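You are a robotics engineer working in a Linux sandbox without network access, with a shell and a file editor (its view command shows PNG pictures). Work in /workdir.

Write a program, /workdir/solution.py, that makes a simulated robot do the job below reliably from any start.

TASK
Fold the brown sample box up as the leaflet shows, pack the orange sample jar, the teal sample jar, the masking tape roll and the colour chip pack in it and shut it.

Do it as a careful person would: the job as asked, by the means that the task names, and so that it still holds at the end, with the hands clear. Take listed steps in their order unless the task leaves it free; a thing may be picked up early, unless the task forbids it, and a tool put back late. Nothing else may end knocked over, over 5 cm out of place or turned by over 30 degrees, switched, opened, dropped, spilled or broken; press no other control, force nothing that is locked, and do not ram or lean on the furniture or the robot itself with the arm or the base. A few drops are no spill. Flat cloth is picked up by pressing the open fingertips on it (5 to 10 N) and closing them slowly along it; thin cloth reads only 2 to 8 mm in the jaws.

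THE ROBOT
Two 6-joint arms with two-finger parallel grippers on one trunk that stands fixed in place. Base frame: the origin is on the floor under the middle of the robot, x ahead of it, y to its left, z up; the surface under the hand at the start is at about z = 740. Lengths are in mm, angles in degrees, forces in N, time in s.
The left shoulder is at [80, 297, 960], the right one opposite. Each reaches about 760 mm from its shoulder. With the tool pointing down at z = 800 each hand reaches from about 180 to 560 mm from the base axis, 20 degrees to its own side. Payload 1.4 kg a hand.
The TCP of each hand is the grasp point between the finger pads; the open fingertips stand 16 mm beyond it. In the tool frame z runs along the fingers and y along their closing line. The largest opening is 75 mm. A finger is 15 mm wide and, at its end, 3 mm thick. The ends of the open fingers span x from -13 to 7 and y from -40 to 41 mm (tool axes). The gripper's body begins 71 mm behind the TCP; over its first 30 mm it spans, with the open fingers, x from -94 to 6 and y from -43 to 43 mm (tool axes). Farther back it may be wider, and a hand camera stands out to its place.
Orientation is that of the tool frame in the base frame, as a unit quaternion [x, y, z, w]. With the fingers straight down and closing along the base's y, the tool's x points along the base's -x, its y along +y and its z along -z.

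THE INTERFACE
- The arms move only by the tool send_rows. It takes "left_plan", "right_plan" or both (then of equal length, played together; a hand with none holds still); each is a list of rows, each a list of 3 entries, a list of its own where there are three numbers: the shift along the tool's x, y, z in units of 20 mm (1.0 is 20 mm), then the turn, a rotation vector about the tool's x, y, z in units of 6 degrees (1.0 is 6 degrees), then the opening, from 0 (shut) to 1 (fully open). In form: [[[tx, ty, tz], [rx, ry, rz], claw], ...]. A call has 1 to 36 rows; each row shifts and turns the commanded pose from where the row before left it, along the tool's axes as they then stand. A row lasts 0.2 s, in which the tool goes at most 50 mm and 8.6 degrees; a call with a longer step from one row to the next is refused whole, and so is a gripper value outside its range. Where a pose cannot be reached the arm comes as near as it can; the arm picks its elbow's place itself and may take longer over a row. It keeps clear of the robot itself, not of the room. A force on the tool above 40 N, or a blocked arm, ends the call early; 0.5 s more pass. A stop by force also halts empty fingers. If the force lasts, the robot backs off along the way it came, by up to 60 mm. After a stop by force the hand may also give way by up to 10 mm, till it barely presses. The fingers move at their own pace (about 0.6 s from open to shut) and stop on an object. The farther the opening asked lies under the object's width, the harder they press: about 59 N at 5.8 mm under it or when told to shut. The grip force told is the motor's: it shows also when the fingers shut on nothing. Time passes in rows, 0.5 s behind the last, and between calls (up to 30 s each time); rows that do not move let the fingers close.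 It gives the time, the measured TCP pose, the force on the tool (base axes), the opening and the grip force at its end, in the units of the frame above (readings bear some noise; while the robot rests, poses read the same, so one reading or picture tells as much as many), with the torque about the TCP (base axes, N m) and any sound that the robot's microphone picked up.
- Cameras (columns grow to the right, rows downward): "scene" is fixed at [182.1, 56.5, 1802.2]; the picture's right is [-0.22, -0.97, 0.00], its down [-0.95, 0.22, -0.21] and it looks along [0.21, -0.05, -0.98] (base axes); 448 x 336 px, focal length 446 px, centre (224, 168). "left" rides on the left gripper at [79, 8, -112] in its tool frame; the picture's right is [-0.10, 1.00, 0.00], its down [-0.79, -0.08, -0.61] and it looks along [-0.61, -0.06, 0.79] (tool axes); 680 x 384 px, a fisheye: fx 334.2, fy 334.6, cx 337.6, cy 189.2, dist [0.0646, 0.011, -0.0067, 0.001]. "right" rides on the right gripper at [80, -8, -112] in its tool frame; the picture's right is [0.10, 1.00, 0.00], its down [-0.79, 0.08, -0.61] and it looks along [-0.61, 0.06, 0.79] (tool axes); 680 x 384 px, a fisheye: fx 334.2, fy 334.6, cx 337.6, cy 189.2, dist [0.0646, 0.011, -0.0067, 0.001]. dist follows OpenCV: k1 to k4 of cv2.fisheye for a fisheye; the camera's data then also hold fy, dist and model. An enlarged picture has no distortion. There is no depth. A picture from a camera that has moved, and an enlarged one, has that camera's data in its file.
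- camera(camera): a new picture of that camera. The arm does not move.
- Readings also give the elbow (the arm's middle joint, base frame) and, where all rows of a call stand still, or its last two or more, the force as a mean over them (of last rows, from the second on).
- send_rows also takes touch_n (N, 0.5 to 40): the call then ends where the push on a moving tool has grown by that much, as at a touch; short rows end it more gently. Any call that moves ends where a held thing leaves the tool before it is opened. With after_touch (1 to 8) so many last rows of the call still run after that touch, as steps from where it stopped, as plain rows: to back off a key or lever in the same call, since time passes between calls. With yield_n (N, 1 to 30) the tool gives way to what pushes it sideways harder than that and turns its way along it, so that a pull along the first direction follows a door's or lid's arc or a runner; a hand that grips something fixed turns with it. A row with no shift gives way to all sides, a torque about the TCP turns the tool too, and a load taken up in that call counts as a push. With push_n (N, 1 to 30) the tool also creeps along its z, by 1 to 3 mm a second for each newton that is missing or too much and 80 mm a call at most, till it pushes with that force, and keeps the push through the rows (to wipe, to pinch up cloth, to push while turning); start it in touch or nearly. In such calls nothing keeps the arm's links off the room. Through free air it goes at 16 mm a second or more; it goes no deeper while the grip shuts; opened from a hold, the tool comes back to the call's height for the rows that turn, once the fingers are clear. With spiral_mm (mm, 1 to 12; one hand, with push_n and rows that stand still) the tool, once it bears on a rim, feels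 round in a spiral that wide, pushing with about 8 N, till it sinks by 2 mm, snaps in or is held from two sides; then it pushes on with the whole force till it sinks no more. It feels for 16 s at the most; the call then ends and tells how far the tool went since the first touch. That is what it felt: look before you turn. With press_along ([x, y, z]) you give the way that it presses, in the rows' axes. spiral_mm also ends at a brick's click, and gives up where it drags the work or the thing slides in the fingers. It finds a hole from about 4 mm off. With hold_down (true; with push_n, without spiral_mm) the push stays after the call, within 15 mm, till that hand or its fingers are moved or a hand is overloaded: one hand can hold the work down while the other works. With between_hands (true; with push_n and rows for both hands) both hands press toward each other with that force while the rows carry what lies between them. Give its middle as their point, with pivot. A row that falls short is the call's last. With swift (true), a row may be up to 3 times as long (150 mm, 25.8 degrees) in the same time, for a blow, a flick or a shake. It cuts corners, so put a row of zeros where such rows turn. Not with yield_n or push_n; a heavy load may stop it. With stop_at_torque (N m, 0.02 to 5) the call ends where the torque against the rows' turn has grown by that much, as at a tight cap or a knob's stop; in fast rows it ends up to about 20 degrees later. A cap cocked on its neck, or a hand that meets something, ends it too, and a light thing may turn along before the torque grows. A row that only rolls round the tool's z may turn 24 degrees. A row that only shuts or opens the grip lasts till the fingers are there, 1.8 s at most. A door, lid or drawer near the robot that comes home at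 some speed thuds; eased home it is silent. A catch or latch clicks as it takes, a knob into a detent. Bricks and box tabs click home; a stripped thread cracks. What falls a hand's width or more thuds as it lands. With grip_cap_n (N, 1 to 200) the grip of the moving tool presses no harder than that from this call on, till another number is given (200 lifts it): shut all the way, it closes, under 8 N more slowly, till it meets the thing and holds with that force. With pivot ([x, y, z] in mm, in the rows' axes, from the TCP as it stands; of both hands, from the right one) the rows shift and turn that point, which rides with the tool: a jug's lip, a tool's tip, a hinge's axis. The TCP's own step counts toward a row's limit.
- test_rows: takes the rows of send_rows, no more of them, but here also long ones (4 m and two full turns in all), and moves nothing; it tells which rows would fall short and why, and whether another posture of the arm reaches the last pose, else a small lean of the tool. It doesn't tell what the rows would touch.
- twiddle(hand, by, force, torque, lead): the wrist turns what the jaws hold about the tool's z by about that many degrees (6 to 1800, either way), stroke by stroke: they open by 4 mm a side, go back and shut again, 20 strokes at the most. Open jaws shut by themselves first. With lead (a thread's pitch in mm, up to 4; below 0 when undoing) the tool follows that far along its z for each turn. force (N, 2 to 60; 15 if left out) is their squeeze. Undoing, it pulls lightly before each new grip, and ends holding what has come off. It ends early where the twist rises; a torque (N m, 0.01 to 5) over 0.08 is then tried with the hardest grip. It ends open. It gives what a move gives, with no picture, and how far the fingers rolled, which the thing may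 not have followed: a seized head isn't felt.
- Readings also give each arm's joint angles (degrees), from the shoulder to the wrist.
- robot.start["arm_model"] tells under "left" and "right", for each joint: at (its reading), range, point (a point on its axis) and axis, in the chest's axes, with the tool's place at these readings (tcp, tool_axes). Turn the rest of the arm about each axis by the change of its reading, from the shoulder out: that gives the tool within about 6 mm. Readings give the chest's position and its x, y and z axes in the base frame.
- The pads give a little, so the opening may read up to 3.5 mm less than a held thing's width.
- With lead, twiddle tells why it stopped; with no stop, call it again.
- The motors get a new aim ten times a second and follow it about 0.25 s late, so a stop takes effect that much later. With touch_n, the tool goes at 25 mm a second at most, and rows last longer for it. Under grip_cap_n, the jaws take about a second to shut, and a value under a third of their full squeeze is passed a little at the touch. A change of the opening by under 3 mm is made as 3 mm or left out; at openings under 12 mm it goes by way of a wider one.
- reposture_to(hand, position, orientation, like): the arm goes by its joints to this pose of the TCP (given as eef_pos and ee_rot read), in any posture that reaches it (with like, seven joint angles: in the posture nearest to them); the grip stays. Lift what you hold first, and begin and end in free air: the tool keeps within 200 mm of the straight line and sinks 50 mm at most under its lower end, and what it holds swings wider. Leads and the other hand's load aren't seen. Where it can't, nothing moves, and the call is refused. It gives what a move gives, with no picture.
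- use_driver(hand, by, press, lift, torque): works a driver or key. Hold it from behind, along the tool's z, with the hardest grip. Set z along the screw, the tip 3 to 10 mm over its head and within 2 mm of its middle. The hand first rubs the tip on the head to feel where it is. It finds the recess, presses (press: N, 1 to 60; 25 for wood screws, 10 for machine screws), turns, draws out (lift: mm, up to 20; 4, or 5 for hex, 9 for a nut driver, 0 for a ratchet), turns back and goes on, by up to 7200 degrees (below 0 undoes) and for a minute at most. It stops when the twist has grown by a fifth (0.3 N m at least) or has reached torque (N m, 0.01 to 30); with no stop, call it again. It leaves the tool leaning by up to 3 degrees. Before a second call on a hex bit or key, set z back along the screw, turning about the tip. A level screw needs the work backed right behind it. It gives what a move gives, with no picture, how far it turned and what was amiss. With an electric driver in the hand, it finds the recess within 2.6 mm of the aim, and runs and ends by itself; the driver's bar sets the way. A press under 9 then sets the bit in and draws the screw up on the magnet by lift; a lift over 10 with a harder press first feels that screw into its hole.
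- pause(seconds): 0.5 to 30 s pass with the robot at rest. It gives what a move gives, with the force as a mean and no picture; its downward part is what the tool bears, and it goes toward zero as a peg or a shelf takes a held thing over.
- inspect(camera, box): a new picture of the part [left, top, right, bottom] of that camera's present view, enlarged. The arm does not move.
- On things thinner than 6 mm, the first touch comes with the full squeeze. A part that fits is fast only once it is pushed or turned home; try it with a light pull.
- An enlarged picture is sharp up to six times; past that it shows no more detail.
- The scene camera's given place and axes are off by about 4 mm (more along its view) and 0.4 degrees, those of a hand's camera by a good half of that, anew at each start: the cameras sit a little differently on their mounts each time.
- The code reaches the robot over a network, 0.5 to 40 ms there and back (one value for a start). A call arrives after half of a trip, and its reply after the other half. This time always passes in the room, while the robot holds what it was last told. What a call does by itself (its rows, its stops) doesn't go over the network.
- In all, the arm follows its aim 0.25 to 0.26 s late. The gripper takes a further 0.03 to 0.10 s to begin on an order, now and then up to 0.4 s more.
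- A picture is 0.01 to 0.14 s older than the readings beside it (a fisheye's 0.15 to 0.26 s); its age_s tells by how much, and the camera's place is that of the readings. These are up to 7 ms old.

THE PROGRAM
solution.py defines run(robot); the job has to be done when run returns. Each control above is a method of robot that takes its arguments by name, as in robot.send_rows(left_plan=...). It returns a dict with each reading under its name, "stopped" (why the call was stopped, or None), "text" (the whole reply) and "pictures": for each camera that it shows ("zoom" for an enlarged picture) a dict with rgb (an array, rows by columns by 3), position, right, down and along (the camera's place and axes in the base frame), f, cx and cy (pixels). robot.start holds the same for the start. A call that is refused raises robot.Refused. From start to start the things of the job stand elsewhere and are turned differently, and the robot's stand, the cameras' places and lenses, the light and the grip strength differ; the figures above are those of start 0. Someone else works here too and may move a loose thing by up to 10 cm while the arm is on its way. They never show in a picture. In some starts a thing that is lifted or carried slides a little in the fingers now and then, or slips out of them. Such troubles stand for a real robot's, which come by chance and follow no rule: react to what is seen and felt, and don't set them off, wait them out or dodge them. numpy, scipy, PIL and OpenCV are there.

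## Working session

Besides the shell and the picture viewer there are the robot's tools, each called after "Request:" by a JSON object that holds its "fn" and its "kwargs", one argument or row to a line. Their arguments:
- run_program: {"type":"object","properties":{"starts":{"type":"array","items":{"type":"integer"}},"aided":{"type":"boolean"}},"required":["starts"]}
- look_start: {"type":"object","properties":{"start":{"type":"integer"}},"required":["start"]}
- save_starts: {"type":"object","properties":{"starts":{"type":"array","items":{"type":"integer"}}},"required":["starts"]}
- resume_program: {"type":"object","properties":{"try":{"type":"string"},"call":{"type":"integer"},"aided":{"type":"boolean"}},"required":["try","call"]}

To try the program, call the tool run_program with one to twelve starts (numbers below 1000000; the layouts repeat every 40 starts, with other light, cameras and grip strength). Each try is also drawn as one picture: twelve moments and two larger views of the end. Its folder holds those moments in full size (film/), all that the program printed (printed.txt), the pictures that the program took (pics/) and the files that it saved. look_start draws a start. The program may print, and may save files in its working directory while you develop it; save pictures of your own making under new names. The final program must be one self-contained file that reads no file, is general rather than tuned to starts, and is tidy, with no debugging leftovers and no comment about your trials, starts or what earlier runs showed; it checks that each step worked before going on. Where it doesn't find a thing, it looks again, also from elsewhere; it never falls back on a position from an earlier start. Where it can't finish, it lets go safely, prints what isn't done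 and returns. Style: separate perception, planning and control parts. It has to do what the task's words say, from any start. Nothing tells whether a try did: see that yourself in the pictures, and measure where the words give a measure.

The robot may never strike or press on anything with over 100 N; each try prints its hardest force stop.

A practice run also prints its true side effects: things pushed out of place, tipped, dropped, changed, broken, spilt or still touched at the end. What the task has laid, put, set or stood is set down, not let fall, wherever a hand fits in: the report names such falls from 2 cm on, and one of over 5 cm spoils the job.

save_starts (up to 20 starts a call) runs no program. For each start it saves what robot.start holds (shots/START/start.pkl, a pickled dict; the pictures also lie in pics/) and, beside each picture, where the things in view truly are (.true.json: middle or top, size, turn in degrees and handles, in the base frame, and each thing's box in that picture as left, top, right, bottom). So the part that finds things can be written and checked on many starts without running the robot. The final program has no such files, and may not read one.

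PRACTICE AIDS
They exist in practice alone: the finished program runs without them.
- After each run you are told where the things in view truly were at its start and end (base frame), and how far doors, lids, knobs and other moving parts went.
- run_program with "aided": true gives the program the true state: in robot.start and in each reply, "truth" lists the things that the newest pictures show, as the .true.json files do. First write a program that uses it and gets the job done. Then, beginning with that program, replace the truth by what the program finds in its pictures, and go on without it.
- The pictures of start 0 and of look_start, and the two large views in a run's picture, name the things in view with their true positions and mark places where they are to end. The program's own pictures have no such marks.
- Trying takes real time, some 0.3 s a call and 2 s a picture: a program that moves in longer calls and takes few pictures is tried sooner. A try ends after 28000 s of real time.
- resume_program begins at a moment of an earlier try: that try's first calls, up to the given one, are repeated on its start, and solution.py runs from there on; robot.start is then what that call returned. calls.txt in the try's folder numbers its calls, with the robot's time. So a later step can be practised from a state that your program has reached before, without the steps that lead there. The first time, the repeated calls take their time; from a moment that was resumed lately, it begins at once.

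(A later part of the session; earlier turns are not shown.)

```bash
cd /workdir && ls && wc -l fin/*.py && cat m.sh && cat dev/hook.py
```

```text
__pycache__
b.sh
build.sh
dev
exp
fin
fin_064
m.sh
pics
runs
shots
solution.py
src
start0
tmp
tools
  187 fin/a_geometry.py
  161 fin/b_model.py
  454 fin/c_vision.py
  191 fin/d_control.py
  520 fin/e_planning.py
  424 fin/f_job.py
 1937 total
#!/bin/bash
# m.sh [final] | m.sh 'python statements appended after the hook' [files]
cd /workdir
if [ "$1" = final ]; then cat fin/*.py > solution.py; else s="$1"; shift; (cat fin/*.py dev/hook.py "$@"; echo "$s") > solution.py; fi
python3 -m py_compile solution.py


# ======================= DEV HOOK (not part of the final program)
import pickle, glob, os, time, traceback
np.set_printoptions(precision=1, suppress=True, linewidth=220)
import builtins
def print(*a):
    line = ' '.join(str(x) for x in a)
    open('dev.txt', 'a').write(line + '\n')
    if LOUD or line.startswith(('FAILED', 'Traceback', 'NO CHECK', 'Stopped')): builtins.print(line)
LOUD = False
TRUTH = {}; CALLS = [0]; LOG = []; NOW = [0.0]; CUR = {}; FITS = []
_NAMES = {'right side': 'near', 'left side': 'far', 'front wall': 'front', 'wall top': 'top', 'inner wall': 'inner', 'back wall': 'back', 'lid': 'lid', 'tuck flap': 'flap'}
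def myname(n): return _NAMES.get(n) or n.replace('right', 'near').replace('left', 'far').replace('lid wing', 'wing').replace('lid ', '')
def short(n): return ''.join(w[0] for w in n.split()) if ' ' in n else n
def true_angles(fresh=False): return {myname(n): t['now'] for n, t in TRUTH.items() if 'now' in t and (not fresh or t['call'] == CALLS[0])}
def true_box():
    b = TRUTH['brown sample box']; return box_pose(*b['centre'][:2], b['yaw'] - 180)
_call = Rig.call
def call(self, control, **a):
    CALLS[0] += 1
    r = _call(self, control, **a)
    NOW[0] = r.get('t', NOW[0])
    for t in r.get('truth', []):
        o = TRUTH.get(t['name'])
        if o and 'shirt' not in t['name'] and 'box' not in t['name'] and control == 'camera' and np.linalg.norm(np.subtract(o['centre'], t['centre'])) > 2.5: print('   **', CALLS[0], t['name'], o['centre'], t['centre'], t.get('tilt'))
    for t in r.get('truth', []): TRUTH[t['name'].replace('brown sample box ', '')] = dict(t, call=CALLS[0])
    if control in ('send_rows', 'reposture_to', 'pause'):
        for line in r['text'].split('\n'):
            if not line.startswith(('t:', 'left_', 'right_', 'chest', 'left joints', 'right joints', 'stops so far', 'force')) and line.strip():
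                print('   !!', CALLS[0], line[:170].replace('; the commanded pose is now the measured one', ''))
    LOG.append(dict(n=CALLS[0], control=control, t=NOW[0], text=r['text'], arms={h: dict(at=x.at, goal=x.goal.T, wrench=x.goal.wrench, width=x.width, aim=x.aim, read=x.read, force=r.get(h + '_ft_force')) for h, x in self.arms.items()}))
    return r
Rig.call = call
def freeze(o):
    if isinstance(o, dict): return {k: freeze(v) for k, v in o.items()}
    if isinstance(o, list): return [freeze(v) for v in o]
    if type(o).__name__ in globals() and hasattr(o, '__dict__') and not isinstance(o, type):
        return ('@', type(o).__name__, id(o), {k: freeze(v) for k, v in o.__dict__.items() if k != 'robot'})
    return o
def thaw(o, robot, seen):
    if isinstance(o, dict): return {k: thaw(v, robot, seen) for k, v in o.items()}
    if isinstance(o, list): return [thaw(v, robot, seen) for v in o]
    if isinstance(o, tuple) and len(o) == 4 and isinstance(o[0], str) and o[0] == '@':
        if o[2] not in seen:
            c = globals()[o[1]]; x = seen[o[2]] = c.__new__(c); x.__dict__.update(thaw(o[3], robot, seen))
            if o[1] == 'Rig': x.robot = robot
        return seen[o[2]]
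    return o
def checkpoint(job, index):
    print('== CK', CALLS[0], 't %.0f' % NOW[0], 'next', job.steps()[index][0].__name__ if index < len(job.steps()) else 'end', 'real %.0f' % (time.time() - T0))
    pickle.dump((freeze(job), TRUTH, CALLS[0], index), open('ck_%.1f_%d.pkl' % (NOW[0], CALLS[0]), 'wb'))
_look = Rig.look
def look(self, hand):
    v = _look(self, hand); CUR['view'] = v; CUR['n'] = CALLS[0]
    return v
Rig.look = look
def remember(kind, args, fit=None):
    v = CUR['view']
    FITS.append(dict(kind=kind, n=CUR['n'], view=freeze(v) if not FITS or FITS[-1]['n'] != CUR['n'] else None, args=freeze(list(args)), fit=freeze(fit), truth=(true_box(), true_angles()) if 'brown sample box' in TRUTH else None))
def errs(box):
    if 'brown sample box' not in TRUTH: return np.array(box.place)
    return np.array(box.place) - Box(true_box()).place
_locate = Sight.locate
def locate(self, box, loose, ranges, wide):
    fit = _locate(self, box, loose, ranges, wide); tr = true_angles(); remember('locate', (box, list(loose), dict(ranges), wide), fit)
    print(CALLS[0], ' see' + 'W' * wide, '%.2f' % fit.share(), '' if fit.firm else 'WEAK', np.array(fit.box.place).round(), 'err', errs(fit.box),
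          ' '.join('%s %.0f/%.0f(%.1f)' % (short(n), fit.box.angles[n], tr.get(n, np.nan), fit.spread(n)) for n in loose), ' '.join('sh %.2f' % fit.share(n) for n in ranges))
    return fit
Sight.locate = locate
_flat = Sight.locate_flat
def flat(self, box, wide):
    fit = _flat(self, box, wide); remember('flat', (box, wide), fit)
    E = inv(box.B) @ fit.box.B
    if fit.share() < 0.7 or VERBOSE: print(CALLS[0], ' flat' + 'W' * wide, '%.2f' % fit.share(), 'miss', E[:3, 3], rotvec(E[:3, :3]), 'sd', np.sqrt(np.diag(fit.covariance))[:6])
    return fit
Sight.locate_flat = flat
_refine = Sight.refine
def refine(self, box, loose=(), spread=LEVEL, **k):
    fit = _refine(self, box, loose, spread, **k)
    if spread is MEASURED:
        remember('align', (box,), fit); E = inv(box.B) @ fit.box.B
        CUR['align'] = 'al %.2f/%d %s' % (fit.share(), len(fit.found), np.r_[E[:3, 3], rotvec(E[:3, :3])[2]])
        if fit.share() <= 0.4: print(CALLS[0], CUR['align'])
    return fit
Sight.refine = refine
_cal = Job.calibrate
def cal(self, hand, *a):
    r = _cal(self, hand, *a); c = self.arms[hand].calibration
    print(CALLS[0], 'cal', hand, len(c.samples), c.numbers, 'err', errs(self.box)); return r
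Job.calibrate = cal
_act = Job.act
def act(self, planner, *a):
    n = CALLS[0]; r = _act(self, planner, *a); p = CUR['plan']
    print('%d-%d' % (n, CALLS[0]), planner.__name__[5:], *[np.array(Box(x).place).round() if isinstance(x, np.ndarray) and x.shape == (4, 4) else x for x in a if not hasattr(x, '__dict__') and not isinstance(x, list)], 'room %.0f cost %.0f' % (p.room(self.arms[p.hand].calibration.offset), p.cost + 2 * p.shortfall), CUR.get('align'), '' if r else 'STOPPED')
    return r
Job.act = act
_notice = Job.notice
_seek = seek_thing
def seek_thing(view, thing, box, middle, reach):
    m, T = _seek(view, thing, box, middle, reach); t = TRUTH.get(thing.name)
    remember('thing', (thing, box, middle, reach), (m, T))
    print(CALLS[0], ' thing', thing.name[:6], '%.2f' % m, T[:2, 3].round(), t and T[:2, 3] - t['centre'][:2], t and t.get('tilt'), 'uv', apply(inv(box.B), T[:3, 3])[:2].round())
    return m, T
_carry_out = Job.carry_out
def carry_out(self, plan):
    r = _carry_out(self, plan)
    if plan.things: print(CALLS[0], ' did', plan.hand, 'rating %.0f' % self.rating(plan), 'tilt %.0f' % np.degrees(np.arccos(-plan.poses[0][2, 2])), 'w', self.arms[plan.hand].width)
    return r
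Job.carry_out = carry_out
_watch = Job.watch_flap
def watch(self, a):
    r = _watch(self, a); t = Box(true_box(), {k: x for k, x in true_angles().items() if k in HINGES}) if 'brown sample box' in TRUTH else self.box
    print('     tip', self.box.flap_tip()[1:], 'true', t.flap_tip()[1:], 'L', apply(inv(self.box.B) @ self.arms['left'].at, TIP * Z))
    return r
Job.watch_flap = watch
_best = Job.best
def best(self, plans):
    CUR['plan'] = _best(self, plans); return CUR['plan']
Job.best = best
_table = Table.__init__
def table(self, views):
    pickle.dump(freeze(views), open('table.pkl', 'wb'))
    _table(self, views); t = TRUTH.get('picking tray')
    print('table edge', self.edge, 'right', self.right, 'tray', self.tray.mean(0), np.linalg.norm(self.tray[1:3] - self.tray[:2], axis=1), t and t['centre'])
Table.__init__ = table
VERBOSE = False; STOP = None; T0 = time.time(); EXTRA = None
def run(robot):
    first = 0
    if robot.start['t'] > 1:
        files = [f for f in glob.glob('/workdir/runs/*/ck_%.1f_*.pkl' % robot.start['t'])]
        for f in sorted(files, key=os.path.getmtime)[::-1]:
            o, t, n, first = pickle.load(open(f, 'rb')); job = thaw(o, robot, {})
            if np.linalg.norm(job.arms['right'].read[:3, 3] - robot.start['right_eef_pos']) + np.linalg.norm(job.arms['left'].read[:3, 3] - robot.start['left_eef_pos']) < 3: break
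        else: print('NO CHECKPOINT', robot.start['t'], files); return
        TRUTH.update(t); CALLS[0] = n
    else:
        job = Job(robot)
        for t in robot.start.get('truth', []): TRUTH[t['name'].replace('brown sample box ', '')] = dict(t, call=0)
    CUR['job'] = job
    try:
        if EXTRA: return EXTRA(job)
        for index, (step, name) in list(enumerate(job.steps()))[first:]:
            if step.__name__ == STOP: break
            step(); job.rig.call('pause', seconds=0.5); checkpoint(job, index + 1)
    except Failure as e: print('FAILED in', step.__name__ if not EXTRA else 'extra', e)
    except Exception: print(traceback.format_exc()[-1200:])
    finally:
        try:
            if not EXTRA and STOP is None: job.let_go()
        finally:
            pickle.dump(LOG, open('log.pkl', 'wb')); pickle.dump(FITS, open('fits.pkl', 'wb'))
```

```bash
cd /workdir && cat fin/a_geometry.py fin/b_model.py
```

```text
"""Folds a mailer box from its flat blank, packs four things from a tray into it and shuts it.

Lengths are in mm, angles in degrees, forces in N. The parts of this file: geometry, the model of
the box, perception, control of the arms, planning of hand poses, and the job itself.
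"""
import contextlib
import copy
import functools
import itertools
import re

import cv2
import numpy as np
from scipy import ndimage
from scipy.optimize import least_squares
from scipy.spatial.transform import Rotation


class Failure(Exception):
    """A step of the job could not be done."""


# ---------------------------------------------------------------- geometry

X, Y, Z = np.eye(3)
TABLE = 740.0
PLATFORM = 152.0
OPEN = 75.0
TIP = 16.0
SIDE = {'left': 1, 'right': -1}
LIMITS = np.array([[-148, 173], [-88, 118], [2, 175], [-88, 88], [2, 178], [-118, 118]], float)


def unit(v):
    v = np.asarray(v, float)
    return v / np.maximum(np.linalg.norm(v, axis=-1, keepdims=True), 1e-9)


def sin(degrees):
    return np.sin(np.radians(degrees))


def cos(degrees):
    return np.cos(np.radians(degrees))


def bearing(x, y):
    return np.degrees(np.arctan2(y, x))


def rot(axis, degrees):
    return cv2.Rodrigues(unit(axis) * np.radians(degrees))[0]


def rotvec(R):
    return np.degrees(Rotation.from_matrix(R).as_rotvec())


def pose(p=(0, 0, 0), R=None):
    T = np.eye(4)
    T[:3, 3] = p
    if R is not None:
        T[:3, :3] = R
    return T


def nudge(x):
    """Pose from three shifts and a rotation vector."""
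    return pose(x[:3], cv2.Rodrigues(np.radians(np.array(x[3:6], float)))[0])


def inv(T):
    return pose(-T[:3, :3].T @ T[:3, 3], T[:3, :3].T)


def apply(T, points):
    return np.asarray(points, float) @ T[:3, :3].T + T[:3, 3]


def about(point, axis, degrees):
    R = rot(axis, degrees)
    return pose(point - R @ point, R)


def axes(z, x):
    """Tool orientation whose fingers point along z and whose camera side faces x."""
    z = unit(z)
    x = unit(np.asarray(x, float) - np.dot(x, z) * z)
    return np.column_stack([x, np.cross(z, x), z])


DOWN = axes(-Z, -X)


def tip_pose(tip, R, y=0.0):
    """Tool pose that puts a fingertip, y along the closing line from the middle, at a point."""
    return pose(np.asarray(tip, float) - R @ np.array([0, y, TIP]), R)


def blend(A, B, s):
    R = A[:3, :3] @ cv2.Rodrigues(np.radians(s * rotvec(A[:3, :3].T @ B[:3, :3])))[0]
    return pose((1 - s) * A[:3, 3] + s * B[:3, 3], R)


def gap(A, B):
    return np.linalg.norm(A[:3, 3] - B[:3, 3]), np.linalg.norm(rotvec(A[:3, :3].T @ B[:3, :3]))


def solve_arm(hand, T):
    """Elbow-up joint angles for tool poses, and the length by which the arm could still stretch."""
    s = SIDE[hand]
    x, y, z, p = (np.moveaxis(T[..., :3, column], -1, 0) for column in range(4))
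    w = p - 166.3 * z - 44 * x
    ahead, aside, up = w[0] - 60, w[1] - 300 * s, w[2] - 960
    yaw = np.arctan2(aside, ahead)
    radial = lambda v: np.cos(yaw) * v[0] + np.sin(yaw) * v[1]
    pitch = np.arctan2(radial(z), z[2]) % (2 * np.pi)
    swing = np.arccos(np.clip(s * (np.sin(yaw) * z[0] - np.cos(yaw) * z[1]), -1, 1))
    square = lambda v: np.cos(pitch) * radial(v) - np.sin(pitch) * v[2]
    roll = s * np.arctan2(square(y), square(x))
    r, h = np.hypot(ahead, aside) - 20 - 74 * np.sin(pitch), up - 74 * np.cos(pitch)
    a, b, crank = 264.0, np.hypot(60, 245), np.arctan2(60, 245)
    d = np.hypot(r, h)
    bend = np.arccos(np.clip((d * d - a * a - b * b) / (2 * a * b), -1, 1))
    shoulder = np.arctan2(r, h) - np.arctan2(b * np.sin(bend), a + b * np.cos(bend))
    elbow = bend + crank
    return np.degrees(np.stack([-s * yaw, shoulder, elbow, pitch - shoulder - elbow, swing, roll], -1)), a + b - d


def joints(hand, T):
    return solve_arm(hand, T)[0]


def linkage(hand, q):
    """Tool pose for six joint angles, with a point on each joint's axis and that axis."""
    s = SIDE[hand]
    rest = np.array([[60, 300 * s, 960], [80, 300 * s, 960], [80, 300 * s, 1224], [20, 300 * s, 1469],
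                     [20, 300 * s, 1543], [20, 300 * s, 1543]], float)
    T, points, directions = np.eye(4), [], []
    for point, axis, angle in zip(rest, (-s * Z, Y, Y, Y, -s * X, Y), q):
        points.append(apply(T, point))
        directions.append(T[:3, :3] @ axis)
        T = T @ about(point, axis, angle)
    return T @ pose([64, 133.7 * s, 1543], axes(-s * Y, X)), np.array(points), np.array(directions)


def chain(hand, q):
    return linkage(hand, q)[0]


def joint_torques(hand, q, wrench):
    """Torques (N m) with which the tool exerts a force (N) and a moment about the TCP (N mm)."""
    T, points, directions = linkage(hand, q)
    return ((np.cross(T[:3, 3] - points, wrench[:3]) + wrench[3:]) * directions).sum(1) / 1000


def body_clearance(T):
    """Distance of the hand from the platform and the columns that carry the arms."""
    balls = T[..., :3, :] @ np.array([[-15, 0, -13, 1], [87, 0, -121, 1], [-41, 0, -68, 1], [-44, 0, -166, 1.0]]).T
    x, y, z = np.moveaxis(balls, -2, 0)
    platform = np.hypot(np.maximum(x - PLATFORM, 0), np.maximum(z - 847, 0))[..., :3] - [53, 27, 79]
    column = np.hypot(x - 84, abs(y) - 300)[..., 1::2] - [80, 61]
    return np.minimum(platform.min(-1), column.min(-1))


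def room(hand, T, offset=0):
    """How far tool poses lie inside what the arm can do; negative where it cannot take them."""
    q, stretch = solve_arm(hand, T)
    free = np.minimum(q - offset - LIMITS[:, 0], LIMITS[:, 1] - q + offset).min(-1)
    return np.minimum(np.minimum(stretch, free), (body_clearance(T) - 8) / 2)


def hand_shape():
    """Points on one finger, with y from its pad, and on the hand's body and camera."""
    finger = [(x, y, TIP - s) for s in range(8, 81, 8) for y in (0, min(3 + 0.3 * s, 24))
              for x in np.linspace(np.interp(s, (0, 20, 40, 54, 64, 70), (-6, -23, -40, -58, -78, -98)), 7, 3 + s // 10)]
    block = lambda *spans: list(itertools.product(*(np.linspace(a, b, int((b - a) / 18) + 2) for a, b in spans)))
    body = block((-96, 6), (-43, 43), (-88, -66)) + block((-73, -15), (-29, 29), (-200, -100))
    return np.array(finger), np.array(body + block((72, 100), (-20, 20), (-138, -107)))


FINGER, BODY = hand_shape()


def hand_points(T, width):
    finger = FINGER + [0, width / 2, 0]
    return apply(T, np.r_[finger, finger * [1, -1, 1], BODY])


# ---------------------------------------------------------------- model of the box
# The blank's frame: u across it, v toward the front wall, z = 0 in the middle of the card.
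# Parts on the side of negative u, toward the robot, are called near.

CARD = 3.0


def mirrored(half):
    return half + [(-u, v) for u, v in half[::-1]]


def build_panels():
    """name -> (parent, point on the crease, crease axis, outline)."""
    panels = {
        'base': (None, None, None, mirrored([(91.5, -86.6), (91.5, 86.6)])),
        'front': ('base', (0, 86.6), X, mirrored([(91.5, 86.6), (93.3, 93), (93.3, 139.6)])),
        'top': ('front', (0, 139.6), X, mirrored([(89.3, 139.6), (89.0, 146.4)])),
        'inner': ('top', (0, 146.4), X, mirrored([(89.0, 146.4), (86.2, 198.2)])),
        'back': ('base', (0, -86.6), -X, mirrored([(91.8, -139.3), (91.8, -86.6)])),
        'lid': ('back', (0, -139.3), -X, mirrored([(88, -302.5), (88, -139.3)])),
        'flap': ('lid', (0, -302.5), -X, mirrored([(70.8, -348.2), (82.5, -302.5)])),
    }
    side = [(91.5, -84), (145, -84), (145, 84), (91.5, 84)]
    wing = [(87.1, -296.3), (132.2, -279.3), (132.2, -197), (124, -179.7), (114.8, -164.3), (105.8, -154.5),
            (96.7, -148.3), (87.1, -146.7)]
    ear = [(95.2, 83.3), (143.3, 83.3), (143.3, 123.5), (133.4, 143.6), (95.2, 143.6)]
    for name, s in (('far', 1), ('near', -1)):
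        panels[name] = ('base', (91.5 * s, 0), -s * Y, [(s * u, v) for u, v in side][::s])
        panels[name + ' wing'] = ('lid', (87.1 * s, 0), -s * Y, [(s * u, v) for u, v in wing][::s])
        for end, t in (('front', 1), ('back', -1)):
            panels[f'{name} {end} ear'] = (name, (0, 83.3 * t), t * X, [(s * u, t * v) for u, v in ear][::s * t])
    return panels


def panel_planes(outline):
    """Outward normals and offsets of the planes that bound a panel."""
    corners = np.c_[outline, np.zeros(len(outline))]
    normals = unit(np.cross(np.roll(corners, -1, 0) - corners, Z))
    return np.r_[normals, [Z, -Z]], np.r_[(normals * corners).sum(1), CARD / 2, CARD / 2]


PANELS = build_panels()
HINGES = list(PANELS)[1:]
EARS = ('near front ear', 'far front ear', 'near back ear', 'far back ear')
PLANES = {name: panel_planes(panel[3]) for name, panel in PANELS.items()}


def lineage(name):
    """A panel and all that carry it."""
    return [name] + lineage(PANELS[name][0]) if name else []


def branch(name):
    """A panel and all that it carries."""
    return [other for other in PANELS if name in lineage(other)]


def rest_angle(held):
    """Where a crease springs back to after it was held at an angle."""
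    return 0.68 * (held - 16)


def box_pose(x, y, turn):
    return pose([x, y, TABLE + CARD / 2], rot(Z, turn))


class Box:
    """Where the blank lies and how far each crease is folded."""

    def __init__(self, B, angles=()):
        self.B, self.angles = B, {**dict.fromkeys(HINGES, 0.0), **dict(angles)}

    def changed(self, B=None, **angles):
        return Box(self.B if B is None else B, {**self.angles, **angles})

    @property
    def place(self):
        return self.B[0, 3], self.B[1, 3], bearing(*self.B[:2, 0])

    def at(self, u, v, z=0.0):
        return apply(self.B, [u, v, z])

    def poses(self):
        poses = {'base': self.B}
        for name in HINGES:
            parent, point, axis, _ = PANELS[name]
            poses[name] = poses[parent] @ about(np.array([*point, 0.0]), axis, self.angles[name])
        return poses

    def crease(self, name, along=0.0):
        parent, point, axis, _ = PANELS[name]
        P = self.poses()[parent]
        return apply(P, np.array([*point, 0.0]) + along * np.abs(axis)), P[:3, :3] @ axis

    def carried(self, name, T, **angles):
        """Where a pose that rides on a panel goes when creases turn to new angles."""
        return self.changed(**angles).poses()[name] @ inv(self.poses()[name]) @ T

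    def corners(self):
        return np.concatenate([apply(P, np.c_[PANELS[name][3], np.zeros(len(PANELS[name][3]))])
                               for name, P in self.poses().items()])

    def flap_tip(self):
        """The free edge of the tuck flap in the box's frame."""
        return apply(inv(self.B) @ self.poses()['flap'], [0, PANELS['flap'][3][0][1], 0])

    def is_shut(self):
        _, v, z = self.flap_tip()
        return v < 81 and z < 13

    def clearance(self, points, skip=()):
        """About how far the nearest of some points is from the card."""
        nearest = np.inf
        for name, P in self.poses().items():
            if name not in skip:
                normals, offsets = PLANES[name]
                nearest = min(nearest, (apply(inv(P), points) @ normals.T - offsets).max(-1).min())
        return nearest


class Thing:
    """A thing to be packed: its size, its spot in the box, the paints of its top, and its pose once it has been seen."""

    def __init__(self, name, length, width, height, spot, pattern):
        self.name, self.length, self.width, self.height = name, length, width, height
        self.spot, self.pattern, self.T = spot, pattern, None

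    @property
    def round(self):
        return self.length == self.width

    def placed(self, T):
        other = copy.copy(self)
        other.T = T
        return other

    def clearance(self, points):
        a, b, z = np.moveaxis(apply(inv(self.T), points), -1, 0)
        aside = np.hypot(a, b) - self.width / 2 if self.round else np.maximum(abs(a) - self.length / 2, abs(b) - self.width / 2)
        return np.maximum(aside, z - self.height).min()

    def lies_in(self, box):
        """Whether it lies in the box, out of the way of the wings and the tuck flap."""
        T = inv(box.B) @ self.T
        half = self.width / 2 if self.round else abs(T[:2, :2]) @ [self.length / 2, self.width / 2]
        return bool(np.all(T[:2, 3] - half > [-84, -82]) and np.all(T[:2, 3] + half < [84, 68]))


def things_to_pack():
    """A pattern lists paints with their weights and the rings (radii) or bars (middle, length, width) that they fill."""
    orange = [('orange', 1, (-1, 18.5)), ('orange', -1, (21, 27)), ('teal', -0.6, (21, 27))]
    teal = [('teal', 1, (-1, 18.5)), ('teal', -1, (21, 27)), ('teal', -0.6, (27, 35))]
    roll = [('cream', 1, (15, 25)), ('cream', -0.6, (-1, 11)), ('cream', -0.4, (29, 34))]
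    bars = [part for paint, middle in (('teal', -23), ('yellow', -13), ('pink', -3))
            for part in ((paint, 0.36, (middle, 7, 25)), (paint, -0.6, (17, 28, 34)), (paint, -0.3, (-32, 4, 34)))]
    return [Thing('orange sample jar', 39, 39, 30, (10, -44), orange),
            Thing('teal sample jar', 39, 39, 30, (-48, -44), teal),
            Thing('masking tape roll', 53, 53, 19, (40, 26), roll),
            Thing('colour chip pack', 64, 36, 18, (-38, 24), bars)]
```

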